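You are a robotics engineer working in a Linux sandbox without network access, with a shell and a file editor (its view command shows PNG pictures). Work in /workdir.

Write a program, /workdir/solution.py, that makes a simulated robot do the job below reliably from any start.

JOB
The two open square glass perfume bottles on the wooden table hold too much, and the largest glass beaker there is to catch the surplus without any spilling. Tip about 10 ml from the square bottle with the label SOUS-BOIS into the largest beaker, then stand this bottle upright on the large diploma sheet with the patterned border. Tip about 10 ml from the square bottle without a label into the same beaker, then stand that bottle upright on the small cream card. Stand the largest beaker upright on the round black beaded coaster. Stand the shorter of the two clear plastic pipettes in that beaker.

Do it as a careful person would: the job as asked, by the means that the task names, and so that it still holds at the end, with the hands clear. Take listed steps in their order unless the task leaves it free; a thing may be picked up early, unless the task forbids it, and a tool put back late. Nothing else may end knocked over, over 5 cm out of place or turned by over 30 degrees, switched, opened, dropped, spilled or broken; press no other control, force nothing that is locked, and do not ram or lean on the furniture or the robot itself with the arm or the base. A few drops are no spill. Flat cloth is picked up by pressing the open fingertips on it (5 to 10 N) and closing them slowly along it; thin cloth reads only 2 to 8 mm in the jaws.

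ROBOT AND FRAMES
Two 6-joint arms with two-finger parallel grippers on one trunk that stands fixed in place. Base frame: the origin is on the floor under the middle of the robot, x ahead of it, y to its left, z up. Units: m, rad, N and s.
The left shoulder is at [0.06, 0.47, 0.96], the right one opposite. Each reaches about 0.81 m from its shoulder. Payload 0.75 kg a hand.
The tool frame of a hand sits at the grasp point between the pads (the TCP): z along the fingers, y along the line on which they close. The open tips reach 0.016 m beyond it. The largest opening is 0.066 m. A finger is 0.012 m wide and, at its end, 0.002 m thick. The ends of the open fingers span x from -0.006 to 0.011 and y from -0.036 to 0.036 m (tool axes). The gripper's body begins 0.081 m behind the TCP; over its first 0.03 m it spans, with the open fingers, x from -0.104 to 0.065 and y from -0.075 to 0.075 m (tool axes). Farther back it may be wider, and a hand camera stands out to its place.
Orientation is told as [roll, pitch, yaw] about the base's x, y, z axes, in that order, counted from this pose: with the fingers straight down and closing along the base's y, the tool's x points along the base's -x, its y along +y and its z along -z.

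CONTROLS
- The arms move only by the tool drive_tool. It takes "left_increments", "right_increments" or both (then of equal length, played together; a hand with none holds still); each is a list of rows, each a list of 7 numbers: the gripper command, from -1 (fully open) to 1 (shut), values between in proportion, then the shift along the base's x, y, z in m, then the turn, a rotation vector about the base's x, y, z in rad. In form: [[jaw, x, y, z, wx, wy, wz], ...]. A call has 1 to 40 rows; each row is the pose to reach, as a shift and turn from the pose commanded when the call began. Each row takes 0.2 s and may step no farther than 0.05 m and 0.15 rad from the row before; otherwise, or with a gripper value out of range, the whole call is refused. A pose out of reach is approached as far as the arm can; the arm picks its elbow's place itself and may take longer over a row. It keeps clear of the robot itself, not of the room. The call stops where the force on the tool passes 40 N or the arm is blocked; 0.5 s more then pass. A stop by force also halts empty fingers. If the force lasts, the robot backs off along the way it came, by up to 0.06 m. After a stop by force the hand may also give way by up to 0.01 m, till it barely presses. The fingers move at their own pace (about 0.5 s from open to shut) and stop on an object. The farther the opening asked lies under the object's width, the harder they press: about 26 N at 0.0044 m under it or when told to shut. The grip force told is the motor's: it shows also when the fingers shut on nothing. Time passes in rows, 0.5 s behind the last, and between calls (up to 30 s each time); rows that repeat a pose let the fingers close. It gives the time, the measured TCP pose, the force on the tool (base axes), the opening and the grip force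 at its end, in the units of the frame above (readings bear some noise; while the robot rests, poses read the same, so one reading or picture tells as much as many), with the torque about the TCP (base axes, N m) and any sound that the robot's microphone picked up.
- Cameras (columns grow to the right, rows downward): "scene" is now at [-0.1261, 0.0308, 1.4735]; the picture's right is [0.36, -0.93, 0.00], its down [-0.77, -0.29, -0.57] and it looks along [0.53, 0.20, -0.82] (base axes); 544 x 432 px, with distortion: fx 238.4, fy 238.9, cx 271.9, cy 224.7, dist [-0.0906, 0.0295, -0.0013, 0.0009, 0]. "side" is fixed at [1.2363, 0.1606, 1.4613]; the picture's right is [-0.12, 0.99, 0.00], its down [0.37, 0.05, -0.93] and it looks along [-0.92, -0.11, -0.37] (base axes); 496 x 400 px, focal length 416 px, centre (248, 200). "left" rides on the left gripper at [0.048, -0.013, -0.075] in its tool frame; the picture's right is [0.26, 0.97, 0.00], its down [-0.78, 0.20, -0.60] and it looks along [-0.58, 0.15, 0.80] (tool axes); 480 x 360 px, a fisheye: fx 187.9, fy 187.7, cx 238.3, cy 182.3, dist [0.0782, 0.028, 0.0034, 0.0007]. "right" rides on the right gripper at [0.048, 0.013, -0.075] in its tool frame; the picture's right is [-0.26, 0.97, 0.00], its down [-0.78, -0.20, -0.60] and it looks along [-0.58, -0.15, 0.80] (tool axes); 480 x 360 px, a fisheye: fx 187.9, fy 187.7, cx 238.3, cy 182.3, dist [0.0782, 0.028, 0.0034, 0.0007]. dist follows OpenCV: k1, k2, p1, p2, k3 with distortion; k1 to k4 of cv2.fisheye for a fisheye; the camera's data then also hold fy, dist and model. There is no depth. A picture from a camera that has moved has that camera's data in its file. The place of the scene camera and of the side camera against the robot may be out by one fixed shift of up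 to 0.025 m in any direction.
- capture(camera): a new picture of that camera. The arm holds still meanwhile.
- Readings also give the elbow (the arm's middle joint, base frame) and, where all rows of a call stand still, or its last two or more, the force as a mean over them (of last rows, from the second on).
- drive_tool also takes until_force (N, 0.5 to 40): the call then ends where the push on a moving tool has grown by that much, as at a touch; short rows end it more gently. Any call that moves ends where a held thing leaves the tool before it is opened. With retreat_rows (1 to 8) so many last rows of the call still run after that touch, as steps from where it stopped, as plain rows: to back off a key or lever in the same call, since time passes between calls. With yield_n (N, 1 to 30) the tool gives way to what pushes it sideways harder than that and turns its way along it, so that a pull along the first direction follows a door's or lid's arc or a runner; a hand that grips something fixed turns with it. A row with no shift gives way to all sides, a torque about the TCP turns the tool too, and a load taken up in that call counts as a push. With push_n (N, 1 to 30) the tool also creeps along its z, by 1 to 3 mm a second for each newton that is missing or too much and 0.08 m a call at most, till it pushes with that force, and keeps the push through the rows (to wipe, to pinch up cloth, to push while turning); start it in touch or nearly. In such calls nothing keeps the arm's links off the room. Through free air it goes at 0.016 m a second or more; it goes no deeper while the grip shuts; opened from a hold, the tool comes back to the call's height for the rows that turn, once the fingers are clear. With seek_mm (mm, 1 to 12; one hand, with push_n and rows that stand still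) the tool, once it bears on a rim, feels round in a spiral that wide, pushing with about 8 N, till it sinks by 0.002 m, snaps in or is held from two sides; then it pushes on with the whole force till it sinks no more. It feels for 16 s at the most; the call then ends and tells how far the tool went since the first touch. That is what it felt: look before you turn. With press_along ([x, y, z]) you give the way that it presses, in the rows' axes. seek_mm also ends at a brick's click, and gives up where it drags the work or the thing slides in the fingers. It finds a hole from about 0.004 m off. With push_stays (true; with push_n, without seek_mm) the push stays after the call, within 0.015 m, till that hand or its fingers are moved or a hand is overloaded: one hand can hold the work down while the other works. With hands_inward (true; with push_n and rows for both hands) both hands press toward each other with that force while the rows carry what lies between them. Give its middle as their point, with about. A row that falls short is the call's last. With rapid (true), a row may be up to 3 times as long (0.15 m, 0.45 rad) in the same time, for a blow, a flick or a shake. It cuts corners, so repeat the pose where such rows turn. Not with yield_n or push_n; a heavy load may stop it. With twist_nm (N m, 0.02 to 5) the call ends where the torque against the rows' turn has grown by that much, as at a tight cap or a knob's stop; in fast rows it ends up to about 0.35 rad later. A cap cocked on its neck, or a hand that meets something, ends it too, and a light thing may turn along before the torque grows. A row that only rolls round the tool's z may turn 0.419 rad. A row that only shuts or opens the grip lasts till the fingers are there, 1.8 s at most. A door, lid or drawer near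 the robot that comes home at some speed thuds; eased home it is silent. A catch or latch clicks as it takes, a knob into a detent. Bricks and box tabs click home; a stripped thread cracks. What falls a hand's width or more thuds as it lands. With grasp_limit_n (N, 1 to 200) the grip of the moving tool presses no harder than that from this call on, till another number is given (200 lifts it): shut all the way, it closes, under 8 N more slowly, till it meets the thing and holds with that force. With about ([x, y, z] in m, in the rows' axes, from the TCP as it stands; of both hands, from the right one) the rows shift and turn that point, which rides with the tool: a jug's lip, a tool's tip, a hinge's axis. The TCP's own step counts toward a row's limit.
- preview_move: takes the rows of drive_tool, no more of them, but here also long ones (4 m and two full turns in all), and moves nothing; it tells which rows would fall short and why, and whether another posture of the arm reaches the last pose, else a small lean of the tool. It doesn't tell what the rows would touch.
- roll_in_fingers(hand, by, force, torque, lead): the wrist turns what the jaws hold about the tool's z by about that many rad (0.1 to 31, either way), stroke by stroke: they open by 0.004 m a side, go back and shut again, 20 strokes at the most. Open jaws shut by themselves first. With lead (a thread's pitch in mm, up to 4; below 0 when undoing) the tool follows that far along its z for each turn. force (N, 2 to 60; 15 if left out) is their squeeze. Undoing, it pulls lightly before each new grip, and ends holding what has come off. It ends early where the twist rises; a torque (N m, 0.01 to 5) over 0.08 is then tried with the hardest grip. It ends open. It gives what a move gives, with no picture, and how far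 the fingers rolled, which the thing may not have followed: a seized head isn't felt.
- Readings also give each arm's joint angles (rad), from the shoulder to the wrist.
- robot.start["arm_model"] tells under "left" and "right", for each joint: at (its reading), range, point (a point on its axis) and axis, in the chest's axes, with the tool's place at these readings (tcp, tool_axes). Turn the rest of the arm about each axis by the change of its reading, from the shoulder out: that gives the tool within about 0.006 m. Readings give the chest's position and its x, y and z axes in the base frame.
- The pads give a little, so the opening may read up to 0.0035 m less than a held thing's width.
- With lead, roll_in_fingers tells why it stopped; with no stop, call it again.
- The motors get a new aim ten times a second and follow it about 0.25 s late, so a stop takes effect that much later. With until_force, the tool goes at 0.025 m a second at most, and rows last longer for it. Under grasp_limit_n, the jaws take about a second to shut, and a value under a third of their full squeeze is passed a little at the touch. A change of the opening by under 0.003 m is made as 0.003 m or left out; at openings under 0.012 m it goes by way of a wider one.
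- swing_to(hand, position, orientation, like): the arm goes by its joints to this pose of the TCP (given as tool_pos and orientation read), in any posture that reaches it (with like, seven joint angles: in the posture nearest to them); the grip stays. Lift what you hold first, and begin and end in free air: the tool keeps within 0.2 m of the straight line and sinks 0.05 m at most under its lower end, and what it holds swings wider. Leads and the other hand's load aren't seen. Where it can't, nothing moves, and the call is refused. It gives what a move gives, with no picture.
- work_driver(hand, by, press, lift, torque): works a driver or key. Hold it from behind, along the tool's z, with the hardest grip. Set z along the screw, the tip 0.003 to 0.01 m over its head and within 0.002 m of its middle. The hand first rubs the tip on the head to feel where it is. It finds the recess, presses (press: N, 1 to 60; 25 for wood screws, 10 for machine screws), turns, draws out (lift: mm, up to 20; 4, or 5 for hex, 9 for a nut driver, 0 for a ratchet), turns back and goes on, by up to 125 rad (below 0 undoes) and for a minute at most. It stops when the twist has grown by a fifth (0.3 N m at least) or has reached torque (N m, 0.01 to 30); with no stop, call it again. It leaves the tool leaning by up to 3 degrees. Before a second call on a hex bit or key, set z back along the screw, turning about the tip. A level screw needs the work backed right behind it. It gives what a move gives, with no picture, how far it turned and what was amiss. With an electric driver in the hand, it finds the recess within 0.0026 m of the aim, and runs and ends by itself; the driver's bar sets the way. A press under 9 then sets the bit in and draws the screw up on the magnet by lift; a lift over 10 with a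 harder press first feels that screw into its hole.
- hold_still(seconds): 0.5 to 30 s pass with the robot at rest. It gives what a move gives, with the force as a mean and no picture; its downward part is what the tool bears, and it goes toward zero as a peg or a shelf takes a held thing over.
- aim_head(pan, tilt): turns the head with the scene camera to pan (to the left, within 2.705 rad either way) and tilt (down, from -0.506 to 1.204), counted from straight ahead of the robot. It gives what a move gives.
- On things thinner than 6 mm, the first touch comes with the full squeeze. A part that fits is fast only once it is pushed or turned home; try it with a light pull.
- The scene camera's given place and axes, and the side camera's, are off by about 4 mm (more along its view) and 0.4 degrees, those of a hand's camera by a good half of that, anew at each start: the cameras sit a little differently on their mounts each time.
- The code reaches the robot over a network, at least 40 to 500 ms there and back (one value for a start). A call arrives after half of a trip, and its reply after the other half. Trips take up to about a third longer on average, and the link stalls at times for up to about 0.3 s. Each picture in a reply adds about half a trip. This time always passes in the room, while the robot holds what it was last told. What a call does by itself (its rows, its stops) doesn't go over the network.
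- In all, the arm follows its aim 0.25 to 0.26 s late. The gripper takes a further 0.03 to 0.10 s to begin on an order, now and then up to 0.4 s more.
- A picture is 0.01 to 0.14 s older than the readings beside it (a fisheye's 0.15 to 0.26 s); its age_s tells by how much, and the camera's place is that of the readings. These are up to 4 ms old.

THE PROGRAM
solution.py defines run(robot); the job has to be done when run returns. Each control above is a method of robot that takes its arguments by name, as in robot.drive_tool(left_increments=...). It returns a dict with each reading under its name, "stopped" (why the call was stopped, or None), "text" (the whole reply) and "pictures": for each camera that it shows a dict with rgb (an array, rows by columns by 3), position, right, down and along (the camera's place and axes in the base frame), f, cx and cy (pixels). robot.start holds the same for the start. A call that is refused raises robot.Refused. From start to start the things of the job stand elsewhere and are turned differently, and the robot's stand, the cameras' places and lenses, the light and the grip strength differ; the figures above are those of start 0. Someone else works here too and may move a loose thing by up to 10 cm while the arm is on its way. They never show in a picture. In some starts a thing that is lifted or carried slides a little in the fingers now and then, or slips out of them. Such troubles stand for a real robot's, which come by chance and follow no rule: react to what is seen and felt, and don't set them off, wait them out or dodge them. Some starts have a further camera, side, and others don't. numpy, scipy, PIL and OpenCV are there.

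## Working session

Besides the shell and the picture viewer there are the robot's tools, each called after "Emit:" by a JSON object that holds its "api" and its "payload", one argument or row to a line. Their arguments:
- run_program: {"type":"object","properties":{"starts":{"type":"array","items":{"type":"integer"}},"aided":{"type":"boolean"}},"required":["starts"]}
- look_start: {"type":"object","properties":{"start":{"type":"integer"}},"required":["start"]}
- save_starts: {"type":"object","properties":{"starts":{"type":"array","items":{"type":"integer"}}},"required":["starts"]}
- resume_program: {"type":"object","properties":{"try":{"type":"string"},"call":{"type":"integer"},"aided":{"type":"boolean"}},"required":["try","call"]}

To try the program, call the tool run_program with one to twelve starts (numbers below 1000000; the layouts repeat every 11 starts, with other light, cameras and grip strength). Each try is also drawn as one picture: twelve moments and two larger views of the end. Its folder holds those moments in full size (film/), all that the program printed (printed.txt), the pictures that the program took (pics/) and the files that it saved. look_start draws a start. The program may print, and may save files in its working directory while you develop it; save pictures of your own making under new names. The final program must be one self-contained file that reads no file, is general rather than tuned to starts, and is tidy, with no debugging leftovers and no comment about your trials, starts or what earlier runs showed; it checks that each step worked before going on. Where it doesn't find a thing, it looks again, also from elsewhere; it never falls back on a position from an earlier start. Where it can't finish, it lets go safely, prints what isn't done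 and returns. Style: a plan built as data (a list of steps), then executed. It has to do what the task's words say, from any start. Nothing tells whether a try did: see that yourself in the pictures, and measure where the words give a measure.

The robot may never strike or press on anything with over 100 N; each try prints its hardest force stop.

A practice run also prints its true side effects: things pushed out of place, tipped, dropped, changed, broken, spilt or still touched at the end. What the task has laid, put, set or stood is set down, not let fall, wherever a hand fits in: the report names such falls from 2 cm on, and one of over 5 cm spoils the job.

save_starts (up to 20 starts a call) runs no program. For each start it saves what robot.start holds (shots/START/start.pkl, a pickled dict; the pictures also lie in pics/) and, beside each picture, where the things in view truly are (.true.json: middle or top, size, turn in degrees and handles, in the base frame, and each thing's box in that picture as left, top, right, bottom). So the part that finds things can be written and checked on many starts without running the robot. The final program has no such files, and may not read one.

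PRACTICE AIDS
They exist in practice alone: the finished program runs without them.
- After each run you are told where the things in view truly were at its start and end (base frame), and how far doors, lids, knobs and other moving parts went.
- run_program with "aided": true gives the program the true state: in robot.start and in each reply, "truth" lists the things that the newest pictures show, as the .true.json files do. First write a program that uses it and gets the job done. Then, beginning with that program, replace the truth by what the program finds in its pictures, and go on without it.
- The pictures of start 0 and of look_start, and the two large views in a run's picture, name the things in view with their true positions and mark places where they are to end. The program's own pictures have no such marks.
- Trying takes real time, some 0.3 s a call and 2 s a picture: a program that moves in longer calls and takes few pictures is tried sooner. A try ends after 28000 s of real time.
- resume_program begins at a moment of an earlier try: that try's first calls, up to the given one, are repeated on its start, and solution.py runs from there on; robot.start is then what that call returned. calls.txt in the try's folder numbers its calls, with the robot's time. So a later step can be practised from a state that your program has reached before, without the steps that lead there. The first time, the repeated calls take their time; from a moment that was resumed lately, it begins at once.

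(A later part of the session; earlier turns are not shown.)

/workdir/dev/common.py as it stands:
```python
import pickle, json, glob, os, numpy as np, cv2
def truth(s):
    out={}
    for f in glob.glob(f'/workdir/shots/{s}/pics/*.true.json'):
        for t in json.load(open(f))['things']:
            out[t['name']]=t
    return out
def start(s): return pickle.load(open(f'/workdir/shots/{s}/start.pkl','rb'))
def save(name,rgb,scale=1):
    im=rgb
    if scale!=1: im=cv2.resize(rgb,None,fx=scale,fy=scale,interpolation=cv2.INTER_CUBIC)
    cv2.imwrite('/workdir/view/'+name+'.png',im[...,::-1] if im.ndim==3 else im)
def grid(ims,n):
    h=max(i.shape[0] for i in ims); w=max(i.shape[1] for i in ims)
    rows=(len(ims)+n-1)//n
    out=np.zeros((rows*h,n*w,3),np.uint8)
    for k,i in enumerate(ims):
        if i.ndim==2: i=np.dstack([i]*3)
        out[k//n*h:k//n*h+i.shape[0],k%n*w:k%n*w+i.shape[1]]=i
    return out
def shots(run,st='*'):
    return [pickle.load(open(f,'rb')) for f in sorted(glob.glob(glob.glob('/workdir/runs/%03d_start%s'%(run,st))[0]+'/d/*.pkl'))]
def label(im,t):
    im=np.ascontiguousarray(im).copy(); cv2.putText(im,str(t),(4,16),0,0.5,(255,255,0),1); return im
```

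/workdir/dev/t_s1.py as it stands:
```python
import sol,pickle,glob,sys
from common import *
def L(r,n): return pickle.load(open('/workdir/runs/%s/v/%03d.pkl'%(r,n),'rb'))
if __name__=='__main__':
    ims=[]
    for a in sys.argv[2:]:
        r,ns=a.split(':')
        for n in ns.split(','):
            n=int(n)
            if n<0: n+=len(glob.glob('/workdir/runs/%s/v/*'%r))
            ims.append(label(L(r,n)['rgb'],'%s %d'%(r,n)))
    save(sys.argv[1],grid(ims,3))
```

Emit:
{"api": "run_program", "payload": {
  "starts": [55,56,57,58,59,60,61,62,63,64,65,31],
  "aided": true
}}

```text
start 55: the program ran to its end; ended at 326 s after 120 calls; force stops 0; side effects: none; picture: runs/018_start55/film.png
truly, at the start (base frame, m): Sous-Bois perfume bottle middle [0.328, 0.284, 0.975], turned -48.0 degrees; large glass beaker middle [0.427, 0.05, 0.988], turned -90.0 degrees; diploma card middle [0.407, 0.462, 0.94], turned -178.0 degrees; unlabelled perfume bottle middle [0.416, 0.338, 0.975], turned 0.0 degrees; scent test card middle [0.52, 0.16, 0.94], turned -90.0 degrees; beaded black coaster middle [0.394, 0.17, 0.951], turned -176.0 degrees; short plastic pipette middle [0.442, 0.001, 0.945], turned -90.0 degrees; perfume bottle cap middle [0.35, 0.6, 0.952], turned -90.0 degrees; long plastic pipette middle [0.525, 0.546, 0.947], turned -177.0 degrees; small glass funnel middle [0.606, 0.417, 0.985], turned -90.0 degrees; long glass funnel middle [0.675, 0.413, 1.045], turned -90.0 degrees
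truly, at the end (base frame, m): Sous-Bois perfume bottle middle [0.328, 0.284, 0.975], turned -48.0 degrees; large glass beaker middle [0.394, 0.168, 0.995], turned 117.0 degrees; diploma card middle [0.407, 0.462, 0.94], turned -178.0 degrees; unlabelled perfume bottle middle [0.416, 0.338, 0.975], turned 0.0 degrees; scent test card middle [0.52, 0.16, 0.94], turned -90.0 degrees; beaded black coaster middle [0.393, 0.168, 0.951], turned -176.0 degrees; short plastic pipette middle [0.442, 0.001, 0.945], turned -90.0 degrees; perfume bottle cap middle [0.35, 0.6, 0.952], turned -90.0 degrees; long plastic pipette middle [0.525, 0.546, 0.947], turned -177.0 degrees; small glass funnel middle [0.606, 0.417, 0.985], turned -90.0 degrees; long glass funnel middle [0.675, 0.413, 1.045], turned -90.0 degrees

start 56: the program ran to its end; ended at 228 s after 75 calls; force stops 0; side effects: none; picture: runs/018_start56/film.png
truly, at the start (base frame, m): Sous-Bois perfume bottle middle [0.289, 0.018, 0.975], turned -41.0 degrees; large glass beaker middle [0.377, -0.2, 0.988], turned -90.0 degrees; diploma card middle [0.357, 0.212, 0.94], turned -178.0 degrees; unlabelled perfume bottle middle [0.354, 0.098, 0.975], turned 157.0 degrees; scent test card middle [0.47, -0.09, 0.94], turned -90.0 degrees; beaded black coaster middle [0.35, -0.1, 0.951], turned -90.0 degrees; short plastic pipette middle [0.392, -0.249, 0.945], turned -90.0 degrees; perfume bottle cap middle [0.3, 0.35, 0.952], turned -90.0 degrees; long plastic pipette middle [0.475, 0.296, 0.947], turned -177.0 degrees; small glass funnel middle [0.556, 0.167, 0.985], turned -90.0 degrees
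truly, at the end (base frame, m): Sous-Bois perfume bottle middle [0.289, 0.018, 0.975], turned -41.0 degrees; large glass beaker middle [0.351, -0.099, 0.995], turned 140.0 degrees; diploma card middle [0.357, 0.212, 0.94], turned -178.0 degrees; unlabelled perfume bottle middle [0.354, 0.098, 0.975], turned 157.0 degrees; scent test card middle [0.47, -0.09, 0.94], turned -90.0 degrees; beaded black coaster middle [0.35, -0.1, 0.951], turned -90.0 degrees; short plastic pipette middle [0.392, -0.249, 0.945], turned -90.0 degrees; perfume bottle cap middle [0.3, 0.35, 0.952], turned -90.0 degrees; long plastic pipette middle [0.475, 0.296, 0.947], turned -177.0 degrees; small glass funnel middle [0.556, 0.167, 0.985], turned -90.0 degrees

start 57: the program ran to its end; ended at 219 s after 74 calls; force stops 0; side effects: none; picture: runs/018_start57/film.png
truly, at the start (base frame, m): Sous-Bois perfume bottle middle [0.365, -0.097, 0.975], turned 96.0 degrees; large glass beaker middle [0.477, -0.35, 0.988], turned -90.0 degrees; diploma card middle [0.457, 0.062, 0.94], turned -178.0 degrees; unlabelled perfume bottle middle [0.465, -0.135, 0.975], turned -114.0 degrees; scent test card middle [0.57, -0.24, 0.94], turned -90.0 degrees; beaded black coaster middle [0.45, -0.25, 0.951], turned -90.0 degrees; short plastic pipette middle [0.492, -0.399, 0.945], turned -90.0 degrees; perfume bottle cap middle [0.4, 0.2, 0.952], turned -90.0 degrees; long plastic pipette middle [0.575, 0.146, 0.947], turned -177.0 degrees
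truly, at the end (base frame, m): Sous-Bois perfume bottle middle [0.365, -0.097, 0.975], turned 96.0 degrees; large glass beaker middle [0.449, -0.248, 0.995], turned 6.0 degrees; diploma card middle [0.457, 0.062, 0.94], turned -178.0 degrees; unlabelled perfume bottle middle [0.465, -0.135, 0.975], turned -114.0 degrees; scent test card middle [0.57, -0.24, 0.94], turned -90.0 degrees; beaded black coaster middle [0.45, -0.25, 0.951], turned -90.0 degrees; short plastic pipette middle [0.492, -0.399, 0.945], turned -90.0 degrees; perfume bottle cap middle [0.4, 0.2, 0.952], turned -90.0 degrees; long plastic pipette middle [0.575, 0.146, 0.947], turned -177.0 degrees

start 58: the program ran to its end; ended at 250 s after 74 calls; force stops 0; side effects: none; picture: runs/018_start58/film.png
truly, at the start (base frame, m): Sous-Bois perfume bottle middle [0.339, 0.031, 0.975], turned -178.0 degrees; large glass beaker middle [0.377, -0.2, 0.988], turned -90.0 degrees; diploma card middle [0.357, 0.212, 0.94], turned -178.0 degrees; unlabelled perfume bottle middle [0.45, 0.062, 0.975], turned 12.0 degrees; scent test card middle [0.47, -0.09, 0.94], turned -90.0 degrees; beaded black coaster middle [0.341, -0.069, 0.951], turned -85.0 degrees; short plastic pipette middle [0.392, -0.249, 0.945], turned -90.0 degrees; perfume bottle cap middle [0.3, 0.35, 0.952], turned -90.0 degrees; long plastic pipette middle [0.475, 0.296, 0.947], turned -177.0 degrees; small glass funnel middle [0.556, 0.167, 0.985], turned -90.0 degrees
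truly, at the end (base frame, m): Sous-Bois perfume bottle middle [0.339, 0.031, 0.975], turned -178.0 degrees; large glass beaker middle [0.342, -0.069, 0.995], turned -153.0 degrees; diploma card middle [0.357, 0.212, 0.94], turned -178.0 degrees; unlabelled perfume bottle middle [0.45, 0.062, 0.975], turned 12.0 degrees; scent test card middle [0.47, -0.09, 0.94], turned -90.0 degrees; beaded black coaster middle [0.341, -0.069, 0.951], turned -85.0 degrees; short plastic pipette middle [0.392, -0.249, 0.945], turned -90.0 degrees; perfume bottle cap middle [0.3, 0.35, 0.952], turned -90.0 degrees; long plastic pipette middle [0.475, 0.296, 0.947], turned -177.0 degrees; small glass funnel middle [0.556, 0.167, 0.985], turned -90.0 degrees

start 59: the program ran to its end; ended at 250 s after 76 calls; force stops 0; side effects: none; picture: runs/018_start59/film.png
truly, at the start (base frame, m): Sous-Bois perfume bottle middle [0.343, 0.347, 0.975], turned 52.0 degrees; large glass beaker middle [0.427, 0.05, 0.988], turned -90.0 degrees; diploma card middle [0.407, 0.462, 0.94], turned -178.0 degrees; unlabelled perfume bottle middle [0.433, 0.291, 0.975], turned 123.0 degrees; scent test card middle [0.52, 0.16, 0.94], turned -90.0 degrees; beaded black coaster middle [0.4, 0.15, 0.951], turned -90.0 degrees; short plastic pipette middle [0.442, 0.001, 0.945], turned -90.0 degrees; perfume bottle cap middle [0.35, 0.6, 0.952], turned -90.0 degrees; long plastic pipette middle [0.525, 0.546, 0.947], turned -177.0 degrees; small glass funnel middle [0.606, 0.417, 0.985], turned -90.0 degrees; long glass funnel middle [0.675, 0.413, 1.045], turned -90.0 degrees
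truly, at the end (base frame, m): Sous-Bois perfume bottle middle [0.343, 0.347, 0.975], turned 52.0 degrees; large glass beaker middle [0.401, 0.15, 0.995], turned 9.0 degrees; diploma card middle [0.407, 0.462, 0.94], turned -178.0 degrees; unlabelled perfume bottle middle [0.433, 0.291, 0.975], turned 123.0 degrees; scent test card middle [0.52, 0.16, 0.94], turned -90.0 degrees; beaded black coaster middle [0.4, 0.15, 0.951], turned -90.0 degrees; short plastic pipette middle [0.442, 0.001, 0.945], turned -90.0 degrees; perfume bottle cap middle [0.35, 0.6, 0.952], turned -90.0 degrees; long plastic pipette middle [0.525, 0.546, 0.947], turned -177.0 degrees; small glass funnel middle [0.606, 0.417, 0.985], turned -90.0 degrees; long glass funnel middle [0.675, 0.413, 1.045], turned -90.0 degrees

start 60: the program ran to its end; ended at 230 s after 71 calls; force stops 0; side effects: none; picture: runs/018_start60/film.png
truly, at the start (base frame, m): Sous-Bois perfume bottle middle [0.375, 0.266, 0.975], turned -108.0 degrees; large glass beaker middle [0.358, -0.072, 0.988], turned 3.0 degrees; diploma card middle [0.407, 0.462, 0.94], turned -178.0 degrees; unlabelled perfume bottle middle [0.421, 0.344, 0.975], turned -73.0 degrees; scent test card middle [0.52, 0.16, 0.94], turned -90.0 degrees; beaded black coaster middle [0.4, 0.15, 0.951], turned -90.0 degrees; short plastic pipette middle [0.442, 0.001, 0.945], turned -90.0 degrees; perfume bottle cap middle [0.35, 0.6, 0.952], turned -90.0 degrees; long plastic pipette middle [0.525, 0.546, 0.947], turned -177.0 degrees; small glass funnel middle [0.606, 0.417, 0.985], turned -90.0 degrees; long glass funnel middle [0.675, 0.413, 1.045], turned -90.0 degrees
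truly, at the end (base frame, m): Sous-Bois perfume bottle middle [0.375, 0.266, 0.975], turned -108.0 degrees; large glass beaker middle [0.401, 0.148, 0.995], turned 5.0 degrees; diploma card middle [0.407, 0.462, 0.94], turned -178.0 degrees; unlabelled perfume bottle middle [0.421, 0.344, 0.975], turned -73.0 degrees; scent test card middle [0.52, 0.16, 0.94], turned -90.0 degrees; beaded black coaster middle [0.4, 0.15, 0.951], turned -90.0 degrees; short plastic pipette middle [0.442, 0.001, 0.945], turned -90.0 degrees; perfume bottle cap middle [0.35, 0.6, 0.952], turned -90.0 degrees; long plastic pipette middle [0.525, 0.546, 0.947], turned -177.0 degrees; small glass funnel middle [0.606, 0.417, 0.985], turned -90.0 degrees; long glass funnel middle [0.675, 0.413, 1.045], turned -90.0 degrees

start 61: the program ran to its end; ended at 358 s after 117 calls; force stops 0; side effects: none; picture: runs/018_start61/film.png
truly, at the start (base frame, m): Sous-Bois perfume bottle middle [0.388, -0.036, 0.975], turned -103.0 degrees; large glass beaker middle [0.427, -0.25, 0.988], turned -90.0 degrees; diploma card middle [0.407, 0.162, 0.94], turned -178.0 degrees; unlabelled perfume bottle middle [0.383, 0.047, 0.975], turned -6.0 degrees; scent test card middle [0.52, -0.14, 0.94], turned -90.0 degrees; beaded black coaster middle [0.4, -0.15, 0.951], turned -90.0 degrees; short plastic pipette middle [0.442, -0.299, 0.945], turned -90.0 degrees; perfume bottle cap middle [0.35, 0.3, 0.952], turned -90.0 degrees; long plastic pipette middle [0.525, 0.246, 0.947], turned -177.0 degrees
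truly, at the end (base frame, m): Sous-Bois perfume bottle middle [0.388, -0.036, 0.975], turned -103.0 degrees; large glass beaker middle [0.401, -0.151, 0.995], turned 74.0 degrees; diploma card middle [0.407, 0.162, 0.94], turned -178.0 degrees; unlabelled perfume bottle middle [0.383, 0.047, 0.975], turned -6.0 degrees; scent test card middle [0.52, -0.14, 0.94], turned -90.0 degrees; beaded black coaster middle [0.4, -0.15, 0.951], turned -90.0 degrees; short plastic pipette middle [0.442, -0.299, 0.945], turned -90.0 degrees; perfume bottle cap middle [0.35, 0.3, 0.952], turned -90.0 degrees; long plastic pipette middle [0.525, 0.246, 0.947], turned -177.0 degrees

start 62: the program ran to its end; ended at 232 s after 75 calls; force stops 0; side effects: none; picture: runs/018_start62/film.png
truly, at the start (base frame, m): Sous-Bois perfume bottle middle [0.274, 0.01, 0.975], turned -40.0 degrees; large glass beaker middle [0.377, -0.2, 0.988], turned -90.0 degrees; diploma card middle [0.357, 0.212, 0.94], turned -178.0 degrees; unlabelled perfume bottle middle [0.366, 0.03, 0.975], turned -16.0 degrees; scent test card middle [0.47, -0.09, 0.94], turned -90.0 degrees; beaded black coaster middle [0.35, -0.1, 0.951], turned -90.0 degrees; short plastic pipette middle [0.392, -0.249, 0.945], turned -90.0 degrees; perfume bottle cap middle [0.3, 0.35, 0.952], turned -90.0 degrees; long plastic pipette middle [0.475, 0.296, 0.947], turned -177.0 degrees; small glass funnel middle [0.556, 0.167, 0.985], turned -90.0 degrees
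truly, at the end (base frame, m): Sous-Bois perfume bottle middle [0.274, 0.01, 0.975], turned -40.0 degrees; large glass beaker middle [0.352, -0.1, 0.998], turned 14.0 degrees; diploma card middle [0.357, 0.212, 0.94], turned -178.0 degrees; unlabelled perfume bottle middle [0.366, 0.03, 0.975], turned -16.0 degrees; scent test card middle [0.47, -0.09, 0.94], turned -90.0 degrees; beaded black coaster middle [0.351, -0.1, 0.951], turned -90.0 degrees; short plastic pipette middle [0.392, -0.249, 0.945], turned -90.0 degrees; perfume bottle cap middle [0.3, 0.35, 0.952], turned -90.0 degrees; long plastic pipette middle [0.475, 0.296, 0.947], turned -177.0 degrees; small glass funnel middle [0.556, 0.167, 0.985], turned -90.0 degrees

start 63: the program ran to its end; ended at 356 s after 118 calls; force stops 0; side effects: none; picture: runs/018_start63/film.png
truly, at the start (base frame, m): Sous-Bois perfume bottle middle [0.283, 0.249, 0.975], turned 30.0 degrees; large glass beaker middle [0.377, 0.0, 0.988], turned -90.0 degrees; diploma card middle [0.357, 0.412, 0.94], turned -178.0 degrees; unlabelled perfume bottle middle [0.364, 0.257, 0.975], turned 98.0 degrees; scent test card middle [0.47, 0.11, 0.94], turned -90.0 degrees; beaded black coaster middle [0.35, 0.1, 0.951], turned -90.0 degrees; short plastic pipette middle [0.392, -0.049, 0.945], turned -90.0 degrees; perfume bottle cap middle [0.3, 0.55, 0.952], turned -90.0 degrees; long plastic pipette middle [0.475, 0.496, 0.947], turned -177.0 degrees; small glass funnel middle [0.556, 0.367, 0.985], turned -90.0 degrees; long glass funnel middle [0.625, 0.363, 1.045], turned -90.0 degrees
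truly, at the end (base frame, m): Sous-Bois perfume bottle middle [0.283, 0.249, 0.975], turned 30.0 degrees; large glass beaker middle [0.351, 0.098, 0.995], turned 166.0 degrees; diploma card middle [0.357, 0.412, 0.94], turned -178.0 degrees; unlabelled perfume bottle middle [0.364, 0.257, 0.975], turned 98.0 degrees; scent test card middle [0.47, 0.11, 0.94], turned -90.0 degrees; beaded black coaster middle [0.351, 0.101, 0.951], turned -90.0 degrees; short plastic pipette middle [0.392, -0.049, 0.945], turned -90.0 degrees; perfume bottle cap middle [0.3, 0.55, 0.952], turned -90.0 degrees; long plastic pipette middle [0.475, 0.496, 0.947], turned -177.0 degrees; small glass funnel middle [0.556, 0.367, 0.985], turned -90.0 degrees; long glass funnel middle [0.625, 0.363, 1.045], turned -90.0 degrees

start 64: the program ran to its end; ended at 1211 s after 358 calls; force stops 0; side effects: beaker big tipped; beaker big was dropped, not set down; picture: runs/018_start64/film.png
truly, at the start (base frame, m): Sous-Bois perfume bottle middle [0.302, 0.212, 0.975], turned 162.0 degrees; large glass beaker middle [0.377, 0.0, 0.988], turned -90.0 degrees; diploma card middle [0.357, 0.412, 0.94], turned -178.0 degrees; unlabelled perfume bottle middle [0.389, 0.248, 0.975], turned 102.0 degrees; scent test card middle [0.47, 0.11, 0.94], turned -90.0 degrees; beaded black coaster middle [0.35, 0.1, 0.951], turned -90.0 degrees; short plastic pipette middle [0.392, -0.049, 0.945], turned -90.0 degrees; perfume bottle cap middle [0.3, 0.55, 0.952], turned -90.0 degrees; long plastic pipette middle [0.475, 0.496, 0.947], turned -177.0 degrees; small glass funnel middle [0.556, 0.367, 0.985], turned -90.0 degrees; long glass funnel middle [0.625, 0.363,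 1.045], turned -90.0 degrees
truly, at the end (base frame, m): Sous-Bois perfume bottle middle [0.302, 0.212, 0.975], turned 162.0 degrees; large glass beaker middle [0.468, 0.112, 0.034], turned 13.0 degrees; diploma card middle [0.357, 0.412, 0.94], turned -178.0 degrees; unlabelled perfume bottle middle [0.389, 0.248, 0.975], turned 102.0 degrees; scent test card middle [0.47, 0.11, 0.94], turned -90.0 degrees; beaded black coaster middle [0.35, 0.1, 0.951], turned -90.0 degrees; short plastic pipette middle [0.392, -0.049, 0.945], turned -90.0 degrees; perfume bottle cap middle [0.3, 0.55, 0.952], turned -90.0 degrees; long plastic pipette middle [0.475, 0.496, 0.947], turned -177.0 degrees; small glass funnel middle [0.556, 0.367, 0.985], turned -90.0 degrees; long glass funnel middle [0.625, 0.363, 1.045], turned -90.0 degrees

start 65: the program ran to its end; ended at 247 s after 78 calls; force stops 0; side effects: none; picture: runs/018_start65/film.png
truly, at the start (base frame, m): Sous-Bois perfume bottle middle [0.284, 0.259, 0.975], turned -80.0 degrees; large glass beaker middle [0.377, 0.0, 0.988], turned -90.0 degrees; diploma card middle [0.357, 0.412, 0.94], turned -178.0 degrees; unlabelled perfume bottle middle [0.366, 0.218, 0.975], turned 75.0 degrees; scent test card middle [0.47, 0.11, 0.94], turned -90.0 degrees; beaded black coaster middle [0.35, 0.1, 0.951], turned -90.0 degrees; short plastic pipette middle [0.392, -0.049, 0.945], turned -90.0 degrees; perfume bottle cap middle [0.3, 0.55, 0.952], turned -90.0 degrees; long plastic pipette middle [0.475, 0.496, 0.947], turned -177.0 degrees; small glass funnel middle [0.556, 0.367, 0.985], turned -90.0 degrees; long glass funnel middle [0.625, 0.363, 1.045], turned -90.0 degrees
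truly, at the end (base frame, m): Sous-Bois perfume bottle middle [0.284, 0.259, 0.975], turned -80.0 degrees; large glass beaker middle [0.35, 0.1, 0.995], turned -155.0 degrees; diploma card middle [0.357, 0.412, 0.94], turned -178.0 degrees; unlabelled perfume bottle middle [0.366, 0.218, 0.975], turned 75.0 degrees; scent test card middle [0.47, 0.11, 0.94], turned -90.0 degrees; beaded black coaster middle [0.35, 0.1, 0.951], turned -90.0 degrees; short plastic pipette middle [0.392, -0.049, 0.945], turned -90.0 degrees; perfume bottle cap middle [0.3, 0.55, 0.952], turned -90.0 degrees; long plastic pipette middle [0.475, 0.496, 0.947], turned -177.0 degrees; small glass funnel middle [0.556, 0.367, 0.985], turned -90.0 degrees; long glass funnel middle [0.625, 0.363, 1.045], turned -90.0 degrees

start 31: the program ran to its end; ended at 262 s after 80 calls; force stops 0; side effects: none; picture: runs/018_start31/film.png
truly, at the start (base frame, m): Sous-Bois perfume bottle middle [0.302, 0.212, 0.975], turned 162.0 degrees; large glass beaker middle [0.377, 0.0, 0.988], turned -90.0 degrees; diploma card middle [0.357, 0.412, 0.94], turned -178.0 degrees; unlabelled perfume bottle middle [0.389, 0.248, 0.975], turned 102.0 degrees; scent test card middle [0.47, 0.11, 0.94], turned -90.0 degrees; beaded black coaster middle [0.35, 0.1, 0.951], turned -90.0 degrees; short plastic pipette middle [0.392, -0.049, 0.945], turned -90.0 degrees; perfume bottle cap middle [0.3, 0.55, 0.952], turned -90.0 degrees; long plastic pipette middle [0.475, 0.496, 0.947], turned -177.0 degrees; small glass funnel middle [0.556, 0.367, 0.985], turned -90.0 degrees; long glass funnel middle [0.625, 0.363, 1.045], turned -90.0 degrees
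truly, at the end (base frame, m): Sous-Bois perfume bottle middle [0.302, 0.212, 0.975], turned 162.0 degrees; large glass beaker middle [0.352, 0.099, 0.995], turned -1.0 degrees; diploma card middle [0.357, 0.412, 0.94], turned -178.0 degrees; unlabelled perfume bottle middle [0.389, 0.248, 0.975], turned 102.0 degrees; scent test card middle [0.47, 0.11, 0.94], turned -90.0 degrees; beaded black coaster middle [0.35, 0.1, 0.951], turned -90.0 degrees; short plastic pipette middle [0.392, -0.049, 0.945], turned -90.0 degrees; perfume bottle cap middle [0.3, 0.55, 0.952], turned -90.0 degrees; long plastic pipette middle [0.475, 0.496, 0.947], turned -177.0 degrees; small glass funnel middle [0.556, 0.367, 0.985], turned -90.0 degrees; long glass funnel middle [0.625, 0.363, 1.045], turned -90.0 degrees
```

```bash
cd /workdir/runs; for s in 55 56 57 58 59 60 61 62 63 65 31; do echo "== $s"; grep -E "beaker hold|INJECT|stance|Setback|took with|look.*held" 018_start$s/log.txt | cut -c18-170; done; echo; echo == 64; sed -n '/take beaker/,$p' 018_start64/log.txt | cut -c1-190 | head -40
```

```text
== 55
      took with left pitch 60 gap 0.006 [-0.007  0.034  0.081]
      look 2 left [0.494 0.297 1.148] held err [-1. -9. -2.] tilt 2.9 true 2 yaw 110 true -51.0 gap 0.0054
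      look 4 left [0.372 0.203 1.074] held err [-3. -4. -2.] tilt 1.0 true 5 yaw 26 true -135.0 gap 0.0054
      beaker hold fit 0.33 foot moved [-3.6  1.7 -2.2] turn [ 0.5  2.7 -0.5]
      INJECT spoiled hold
er isn't where it was.
    stance tilt 14.3 views 5 true (14, array([-2., -6.,  2.]))
er leans.
      took with left pitch 90 gap 0.0036 [0.016 0.03  0.082]
      look 14 left [0.317 0.077 1.154] held err [-4. -1. -1.] tilt 15.7 true 17 yaw 1 true 108.0 gap 0.0035
      look 16 left [0.404 0.207 1.072] held err [-7. -2. -1.] tilt 0.5 true 4 yaw 11 true 116.0 gap 0.0025
      beaker hold fit 0.30 foot moved [-8.2  7.  -6. ] turn [ 2.5  3.2 -1. ]
    stance tilt 2.6 views 5 true (0, array([ 1., -6., -1.]))
== 56
      took with right pitch 90 gap 0.0039 [0.017 0.03  0.08 ]
      look 2 right [ 0.44  -0.216  1.16 ] held err [-5. -3. -2.] tilt 16.7 true 17 yaw 76 true 77.0 gap 0.0039
      look 4 right [ 0.317 -0.112  1.072] held err [-1. -5. -1.] tilt 0.5 true 2 yaw 139 true 140.0 gap 0.0039
      beaker hold fit 0.34 foot moved [-2.5  4.2  0.1] turn [ 1.6 -0.5 -0.2]
    stance tilt 2.0 views 5 true (0, array([1., 1., 0.]))
== 57
      took with right pitch 90 gap 0.0027 [-0.032 -0.012  0.079]
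      look 2 right [ 0.512 -0.381  1.148] held err [-8. -5.  1.] tilt 15.1 true 15 yaw -80 true -77.0 gap 0.0027
      look 4 right [ 0.424 -0.259  1.074] held err [-4. -7.  0.] tilt 0.4 true 1 yaw 4 true 6.0 gap 0.0027
      beaker hold fit 0.36 foot moved [-3.  -1.5 -3. ] turn [-1.2  2.   0.1]
    stance tilt 1.6 views 5 true (0, array([-4., -4.,  1.]))
== 58
      took with right pitch 80 gap 0.0039 [0.016 0.031 0.082]
      look 2 right [ 0.328 -0.201  1.152] held err [ 1. -0.  2.] tilt 17.1 true 17 yaw 1 true 2.0 gap 0.0039
      look 4 right [ 0.333 -0.101  1.072] held err [-1. -4.  0.] tilt 1.0 true 2 yaw -161 true -152.0 gap 0.0033
      beaker hold fit 0.34 foot moved [ 4.  -0.  -0.5] turn [-0.3 -1.  -0. ]
    stance tilt 1.1 views 5 true (0, array([ 3., -2.,  0.]))
== 59
      took with left pitch 60 gap 0.0046 [-0.026  0.023  0.081]
      look 2 left [0.314 0.048 1.15 ] held err [ 0.  3. -0.] tilt 3.4 true 3 yaw -65 true -63.0 gap 0.0046
      look 4 left [0.371 0.176 1.079] held err [-1. -2. -2.] tilt 0.3 true 2 yaw 3 true 5.0 gap 0.0043
      beaker hold fit 0.40 foot moved [-1.   1.  -0.9] turn [ 0.  -1.3 -0.1]
    stance tilt 1.6 views 5 true (0, array([ 1., -3., -4.]))
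== 60
      took with left pitch 60 gap 0.0065 [-0.035 -0.002  0.079]
      look 2 left [0.462 0.293 1.146] held err [-1.  3.  1.] tilt 3.1 true 4 yaw 45 true 48.0 gap 0.0065
      look 4 left [0.365 0.148 1.078] held err [-1.  4.  2.] tilt 0.6 true 5 yaw 2 true 4.0 gap 0.0065
      beaker hold fit 0.38 foot moved [ 1.9  0.8 -0.7] turn [ 0.1 -1.8  1.6]
      INJECT spoiled hold
    stance tilt 1.5 views 5 true (0, array([ 2.,  1., -1.]))
== 61
      took with right pitch 90 gap 0.0038 [0.018 0.03  0.082]
      look 2 right [ 0.483 -0.267  1.158] held err [ 4.  1. -1.] tilt 17.0 true 17 yaw 76 true 76.0 gap 0.0038
      look 4 right [ 0.36  -0.151  1.066] held err [ 4. -2. -1.] tilt 1.0 true 2 yaw 122 true 122.0 gap 0.0038
      beaker hold fit 0.38 foot moved [-2.4  4.7 -0.9] turn [ 1.2 -0.6  0.9]
      INJECT spoiled hold
er isn't where it was.
    stance tilt 13.3 views 5 true (12, array([8., 1., 4.]))
er leans.
      took with right pitch 70 gap 0.0046 [0.017 0.03  0.082]
      look 14 right [ 0.337 -0.287  1.158] held err [7. 2. 3.] tilt 4.3 true 1 yaw 15 true 70.0 gap 0.0046
      look 16 right [ 0.401 -0.121  1.072] held err [6. 3. 4.] tilt 0.3 true 5 yaw 17 true 72.0 gap 0.0046
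      beaker hold fit 0.39 foot moved [ 2.9  0.7 -0.4] turn [-0.5 -3.1  0.2]
    stance tilt 1.6 views 5 true (0, array([9., 2., 0.]))
== 62
      took with right pitch 90 gap 0.0038 [-0.018 -0.03   0.082]
      look 2 right [ 0.401 -0.235  1.155] held err [4. 1. 0.] tilt 15.6 true 15 yaw -119 true -110.0 gap 0.0034
      look 4 right [ 0.33  -0.133  1.076] held err [ 7. -2.  0.] tilt 1.1 true 2 yaw 3 true 11.0 gap 0.0034
      beaker hold fit 0.33 foot moved [-0.2 -4.3 -0.6] turn [-2.1  0.7 -0.3]
      INJECT spoiled hold
    stance tilt 5.0 views 5 true (7, array([4., 1., 4.]))
== 63
      took with left pitch 60 gap 0.0061 [-0.026  0.023  0.082]
      look 2 left [0.306 0.221 1.153] held err [ 5.  3. -1.] tilt 2.5 true 2 yaw 174 true -178.0 gap 0.0061
      look 4 left [0.378 0.083 1.075] held err [ 6.  5. -1.] tilt 0.2 true 1 yaw -162 true -154.0 gap 0.0061
      beaker hold fit 0.37 foot moved [-5.2  0.8 -1.4] turn [0.4 1.  0.2]
      INJECT spoiled hold
    stance tilt 8.3 views 5 true (7, array([1., 4., 2.]))
er leans.
      took with left pitch 80 gap 0.0032 [-0.018 -0.029  0.079]
      look 12 left [0.305 0.21  1.156] held err [-0.  1.  2.] tilt 6.8 true 8 yaw 60 true 73.0 gap 0.0032
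      look 14 left [0.379 0.113 1.077] held err [4. 3. 1.] tilt 1.8 true 5 yaw 153 true 167.0 gap 0.0029
      beaker hold fit 0.37 foot moved [-3.8  1.8  2. ] turn [2.2 2.3 0.7]
    stance tilt 2.5 views 5 true (0, array([2., 3., 0.]))
== 65
      took with left pitch 60 gap 0.0044 [-0.027  0.022  0.081]
      look 2 left [0.345 0.234 1.151] held err [-4. -2.  4.] tilt 2.5 true 5 yaw 159 true 160.0 gap 0.0044
      look 4 left [0.386 0.088 1.073] held err [-4. -3.  3.] tilt 0.2 true 7 yaw -164 true -161.0 gap 0.0036
      beaker hold fit 0.28 foot moved [3.9 5.  1.2] turn [ 2.9 -2.3 -0.1]
    stance tilt 0.9 views 5 true (0, array([-4., -3.,  2.]))
== 31
      took with left pitch 59 gap 0.0062 [-0.017  0.03   0.082]
      look 2 left [0.338 0.234 1.15 ] held err [ 6. -1.  1.] tilt 2.8 true 4 yaw -180 true 177.0 gap 0.0062
      look 4 left [0.33  0.132 1.08 ] held err [ 1. -1.  0.] tilt 0.7 true 4 yaw 1 true -3.0 gap 0.0061
      beaker hold fit 0.40 foot moved [-0.4 -0.1 -0.9] turn [-0.5 -1.  -0.1]
    stance tilt 2.4 views 5 true (0, array([ 4., -2., -1.]))

== 64
[  40   114  377]    take beaker
[  43   155  431]      look 0 left [0.369 0.037 1.139] 
[  44   155  434]      presence ['card'] fit 0.93 share 1.00 off [ 4. -1.]
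[  44   155  434]      presence ['coaster'] fit 0.82 share 1.00 off [ 3. -0.]
[  44   155  434]      presence ['short pipette'] fit 0.74 share 1.00 off [ 3. -1.]
[  44   155  434]      presence ['beaker'] fit 0.47 share 1.00 off [ 2. -0.]
[  47   163  445]      slide left False [ 0.9  0.3 -1.1] [-0.   0.2 -0.2] F [10. -9.  0.]
[  48   166  449]      slide left  [-2.2  1.6  8. ] [-0.7 -0.6 -0. ] F [ 4. -2.  8.]
[  49   167  453]      slide left True [ 0.5 -2.1 -0.3] [-0.   0.1  0.2] F [-12.  17.  -5.]
[  51   172  464]      slide left  [ 1.1 -1.  -2.9] [ 0.2 -0.1 -0.3] F [ -8.  11. -10.]
[  51   172  464]      took with left pitch 60 gap 0.0061 [-0.008  0.034  0.081]
[  51   172  464]    set_down left
[  52   175  471]      STOPPED stopped in row 10 (left hand): the held thing left the tool; the commanded pose is now the measured one clock: 175.3 left_tool_pos: [0.3243, 0.0699, 1.1424] le
[  52   175  471]      Trouble the left arm stopped: stopped in row 10 (left hand): the held thing left the tool; the commanded pose is now the measured one
[  52   175  471]    Trouble the left arm stopped: stopped in row 10 (left hand): the held thing left the tool; the commanded pose is now the measured one
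Setback: the left arm stopped: stopped in row 10 (left hand): the held thing left the tool; the commanded pose is now the measured one.
[  52   175  471]  recover
[  55   180  481]  stand
[  55   180  481]    take beaker
[  57   182  488]      look 2 left [0.377 0.105 1.154] 
[  58   182  492]      presence ['card'] fit 0.92 share 1.00 off [ 4. -1.]
[  58   182  492]      presence ['coaster'] fit 0.80 share 1.00 off [ 3. -0.]
[  58   182  492]      presence ['short pipette'] fit 0.82 share 1.00 off [ 3. -1.]
[  58   182  492]      presence ['beaker'] fit 0.07 share 1.00 off [111.  37.]
[  58   182  493]      presence ['labelled bottle'] fit 0.42 share 1.00 off [-84. -38.]
[  58   182  493]      presence ['plain bottle'] fit 0.51 share 1.00 off [92. 35.]
[  58   182  493]      find beaker
[  61   195  523]        look 4 left [0.278 0.183 1.1  ] 
[  63   199  531]        look 5 left [0.392 0.233 1.143] 
[  65   207  549]        look 6 left [0.323 0.124 1.128] 
[  68   218  572]        look 7 left [0.253 0.161 1.097] 
[  72   236  611]        look 9 left [ 0.335 -0.038  1.108] 
[  74   244  626]        look 10 left [0.399 0.609 1.156] 
[  76   249  637]        look 11 left [0.271 0.706 1.11 ] 
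[  78   257  652]        look 12 left [0.371 0.368 1.161] 
[  81   269  672]        look 13 left [ 0.273 -0.081  1.109] 
[  83   277  685]        look 14 left [0.399 0.623 1.157] 
[  85   282  695]        look 15 left [0.289 0.264 1.144] 
[  90   307  731]        look 16 right [0.274 0.001 1.104] 
[  92   314  741]        look 17 right [ 0.425 -0.281  1.123] 
```

View /workdir/runs/018_start64/film.png

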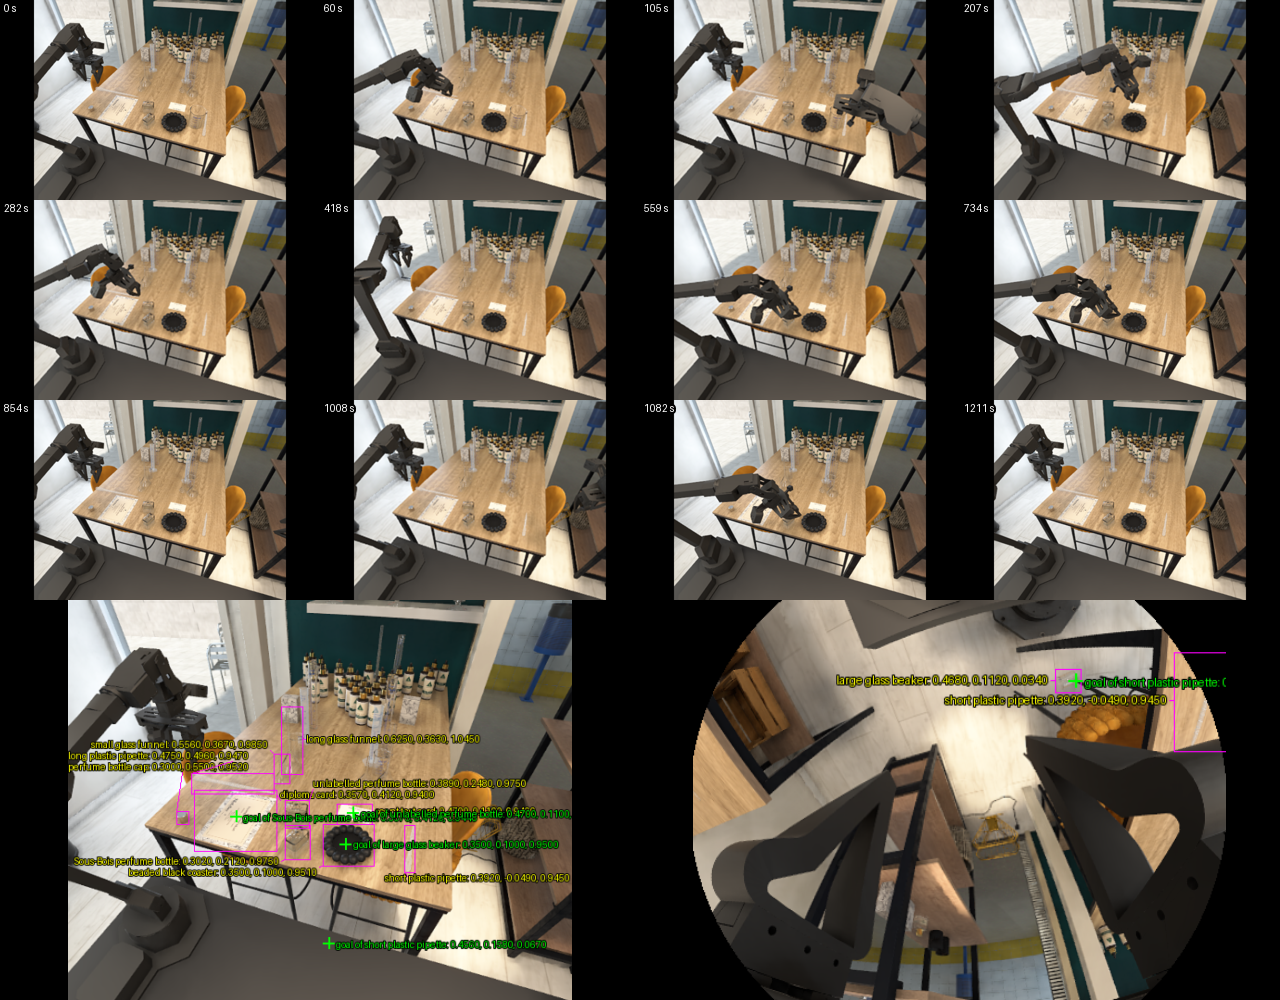

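```bash
cd /workdir/runs; for s in 35 36 39; do echo "== $s"; grep -B9 "^Setback" 017_start$s/log.txt | grep -E "presence|Setback|take|tip|stand|insert|set_down" | cut -c1-150; done; echo == 52; grep -B14 -A14 "^Setback" 017_start52/log.txt | cut -c1-170; for s in 41 46; do echo "== $s"; grep -B4 "find beaker" 017_start$s/log.txt | cut -c1-150; done
```

```text
== 35
[ 123   350 1463]    presence ['card'] fit 0.77 share 1.00 off [-3. -5.]
[ 123   350 1463]    presence ['coaster'] fit 0.80 share 1.00 off [-3. -3.]
[ 123   350 1463]    presence ['short pipette'] fit 0.59 share 1.00 off [-5. -4.]
[ 123   350 1463]    presence ['beaker'] fit 0.56 share 1.00 off [-6. -2.]
[ 123   350 1463]    presence ['plain bottle'] fit 0.49 share 1.00 off [ 2. -8.]
[ 123   350 1464]    presence [] fit 0.63 share 1.00 off None
Setback: the plain bottle isn't where it was.
[ 151   400 1687]    presence ['coaster'] fit 0.78 share 1.00 off [-3. -3.]
[ 151   400 1687]    presence ['short pipette'] fit 0.84 share 1.00 off [-5. -4.]
[ 151   400 1687]    presence ['beaker'] fit 0.50 share 1.00 off [-4. -7.]
[ 151   400 1688]    presence [] fit 0.56 share 1.00 off None
[ 151   400 1688]    presence ['plain bottle'] fit 0.45 share 1.00 off [-5. -3.]
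Setback: the beaker isn't where it was.
== 36
[ 186   549 2132]    presence ['coaster'] fit 0.70 share 1.00 off [ 1. -3.]
[ 186   549 2132]    presence ['beaker'] fit 0.43 share 1.00 off [-1. -4.]
[ 186   549 2133]    presence [] fit 0.54 share 1.00 off None
[ 186   549 2133]    presence ['plain bottle'] fit 0.61 share 0.89 off [-0. -4.]
Setback: the beaker isn't where it was.
== 39
[ 195   556 2136]    presence ['coaster'] fit 0.73 share 1.00 off [ 7. -1.]
[ 195   556 2136]    presence ['beaker'] fit 0.45 share 1.00 off [ 7. -5.]
[ 195   556 2137]    presence [] fit 0.55 share 1.00 off None
[ 195   556 2137]    presence ['plain bottle'] fit 0.43 share 1.00 off [7. 0.]
Setback: the beaker isn't where it was.
== 52
[  39   100  443]  checkpoint step0 call 39
[  39   100  443]  STEP Step(action='pour', thing='labelled bottle', target='beaker', millilitres=10)
[  39   100  443]  pour
[  39   100  444]    take labelled bottle
[  42   141  504]      look 0 left [0.248 0.239 1.1  ] 
[  43   141  507]      presence ['diploma'] fit 0.81 share 0.94 off [-3.  5.]
[  43   141  508]      presence ['coaster'] fit 0.78 share 1.00 off [1. 5.]
[  43   141  508]      presence ['labelled bottle'] fit 0.57 share 1.00 off [-1.  5.]
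[  43   141  509]      presence ['plain bottle'] fit 0.39 share 0.81 off [-1.  2.]
[  46   146  518]      slide left False [-0.1 -0.2 -1.4] [ 0.1  0.1 -0.3] F [  3. -14.   3.]
[  47   149  522]      slide left  [-1.8  0.6  1.8] [-0.3 -0.3 -0. ] F [-1. -2.  8.]
[  48   150  525]      slide left True [ 0.5  0.8 -1.2] [0.1 0.  0. ] F [-7.  9. -4.]
[  50   154  536]      Trouble the labelled bottle has left the fingers
[  50   154  536]    Trouble the labelled bottle has left the fingers
Setback: the labelled bottle has left the fingers.
[  50   154  536]  recover
[  53   160  548]    slide left  [ 2.6 -1.8 -1.5] [ 0.3 -0.1 -0.2] F [ 2.  0. -9.]
[  54   161  549]  pour
[  54   161  550]    take labelled bottle
[  56   164  564]      look 2 left [0.249 0.238 1.104] 
[  57   164  567]      presence ['diploma'] fit 0.82 share 0.89 off [-3.  5.]
[  57   164  568]      presence ['coaster'] fit 0.79 share 1.00 off [1. 5.]
[  57   164  568]      presence ['labelled bottle'] fit 0.57 share 1.00 off [-1.  2.]
[  57   164  570]      presence ['plain bottle'] fit 0.42 share 0.75 off [-1.  2.]
[  60   171  583]      slide left  [-0.   0.9 -0.5] [ 0.1  0.  -0.2] F [-0. -2.  7.]
[  62   175  596]      slide left  [ 0.3 -0.1 -2.4] [0.2 0.1 0. ] F [  1.  -0. -11.]
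[  62   175  596]      took with left pitch 60 gap 0.0335 [0.    0.    0.031]
[  62   175  596]    arrive
[  64   188  646]      station az 105 [-0.077  0.093  0.01 ] ease 0.67 backdrop 0.035
== 41
[ 101   263 1032]    GAUGE 38.3 plain bottle poured 0.0
[ 101   263 1032]    tip 1.678
[ 102   263 1040]      presence ['beaker'] fit 0.37 share 0.61 off [2. 8.]
[ 102   263 1040]      presence [] fit 0.42 share 0.86 off None
[ 102   263 1040]      find beaker
== 46
[ 108   330 1174]    GAUGE 32.6 plain bottle poured 0.0
[ 108   330 1174]    tip 1.790
[ 109   330 1181]      presence ['beaker'] fit 0.28 share 0.86 off [-6. -7.]
[ 109   330 1182]      presence [] fit 0.37 share 1.00 off None
[ 109   330 1182]      find beaker
```

```bash
cd /workdir/dev; python t_s1.py b4 018_start55:4 018_start56:4 018_start59:4 018_start61:4 018_start65:4 018_start55:5; cat kinsim.py
```

```text
"""Runs the plan on a perfect kinematic robot, from the state after a real survey."""
import wrap, sol, sys, time, types, io
from wrap import *
from common import save,grid,label
class R:
    class Refused(Exception): pass
    n=0; clock=0
def simulate(s,seed=None,slides=0,move=False,verbose=False,run='013'):
    rec=R(); S['rec']=rec; T=restore('/workdir/runs/%s_start%d/ck/step0.pkl'%(run,s),rec); rng=np.random.default_rng(seed)
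    out=dict(rows=0,trace=[],takes=[],setbacks=[],minbend=9,cpu=0,stations=[])
    if move:
        for _ in range(100):
            t=T.things[rng.choice(['beaker','labelled bottle','plain bottle','short pipette','card','coaster'])]
            p=standing(t.pose.p+rng.uniform(0.04,0.1)*heading(rng.uniform(0,6.3)),t.pose.p[2],bearing(t.pose.R[:,0])+rng.uniform(-.4,.4)); pts=p.apply(t.shape.body())
            if T.inland(pts).min()>0.005 and all(o.inset(pts).max()<-0.005 for o in T.things.values() if o is not t):
                out['moved']=(t.name,np.round(p.p[:2],3)); T.place(t,p); break
    def send(h,aims,**k):
        rows=[h.aim]
        for aim in aims: rows+=list(np.linspace(rows[-1],aim,int(h.rows_between(rows[-1],aim))+2)[1:])
        out['rows']+=len(rows)+3
        for q in rows:
            q=q+h.arm.offsets
            if h.load:
                P=h.arm.forward(q)@h.hold.inverse(); out['trace'].append((*P.p,np.arccos(np.clip(P.R[2,2],-1,1)),T.inland(P.p),list(T.things).index(h.load.name))); out['minbend']=min(out['minbend'],q[2]-h.arm.crook)
        h.aim=h.readings=rows[-1]; h.gap=h.opening if h.opening else 0.02
    Hand.send=send; Hand.FRICTION=np.zeros(6); Hand.feels=lambda h,t:True; Hand.wait=lambda h,s:None
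    for h in T.hands: h.sag=np.zeros(6); h.aim=h.readings
    Hand.lower=lambda h,p:h.slide(p)
    Table.look=lambda T,h:None; Table.look_down=lambda T:None; Table.verify=lambda *a:True; sol.shows_pipette=lambda *a:True
    vol={}
    class HB:
        def __init__(s,*a): pass
        def hold(s,h):
            if rng.random()<slides: return 0.5,HeldBottle.moved(HeldBottle,h,np.r_[rng.uniform(0,0.008),0,rng.choice([-0.005,-0.005,-0.01,-0.025]) if h.p[2]<0.04 else 0,0,rng.normal()*0.04,0])
            return 0.5,h
        def millilitres(s,v,h): return vol.setdefault(T.holder_name(),rng.uniform(29,41))
    T.holder_name=lambda:next(h.load.name for h in T.hands if h.load)
    sol.HeldBottle=HB
    def tip(p,t): ORIG['tip'](p,t); vol[p.hand.load.name]=29.3-(np.degrees(t)-95)*0.89
    Pour.tip=tip
    def arrive(p): ORIG['arrive'](p); out['stations'].append('e%.1f/b%.0f'%(p.ease(STEEPEST),1000*p.backdrop(p.station)))
    Pour.arrive=arrive
    def take(T,t,u):
        h=ORIG['take'](T,t,u); h.gap=np.mean(t.grip.width); out['takes'].append('%s%s%.0f'%(t.name[0]+':',h.side[0].upper(),np.degrees(np.arctan2(-h.hold.R[2,2],-h.hold.R[2,0])))); return h
    sol.take=take
    so=sys.stdout; sys.stdout=buf=io.StringIO(); t0=time.process_time()
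    try:
        for k in range(2,len(PLAN)):
            if not sol.attempt(T,sol.ACTIONS[PLAN[k].action],PLAN[k:]): print('FAILED',k); break
        sol.attempt(T,sol.withdraw)
    finally: sys.stdout=so
    out['cpu']=time.process_time()-t0; out['text']=buf.getvalue(); out['T']=T; out['trace']=np.array(out['trace']); return out
ORIG=dict(tip=Pour.tip,arrive=Pour.arrive,take=sol.take)
def report(s,o):
    tr=o['trace']
    print(s,o.get('moved',''),' '.join(o['takes']),o['stations'],'time %.0f cpu %.0f bend %.2f'%(o['rows']*0.2,o['cpu'],o['minbend']),'carry %.0f off %.0f'%((len(tr)*0.2,(tr[:,4]<0.02).sum()*0.2) if len(tr) else (0,0)),o['text'].replace('\n',' ').replace('Setback: ','')[:200],flush=True)
def draw(o):
    T=o['T']; im=np.dstack([np.uint8(np.pad((T.top>0)*90,60))]*3); f=lambda p:(int((p[1]-T.grain.low[1])/0.002+61),int((p[0]-T.grain.low[0])/0.002+61))
    for t in T.things.values(): cv2.polylines(im,[np.int32([f(p) for p in t.pose.apply(t.shape.body()[:16])])],True,(200,200,200))
    for r in o['trace']: cv2.circle(im,f(r),1,(int(min(r[3]*250,255)),int(max(255-r[3]*250,0)),int(255*(r[5]<6))),-1)
    return im[::-1,::-1]
if __name__=='__main__':
    ims=[]
    for s in map(int,sys.argv[2:]):
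        o=simulate(s,0); report(s,o); ims.append(label(draw(o),s))
    save(sys.argv[1],grid(ims,3))
```

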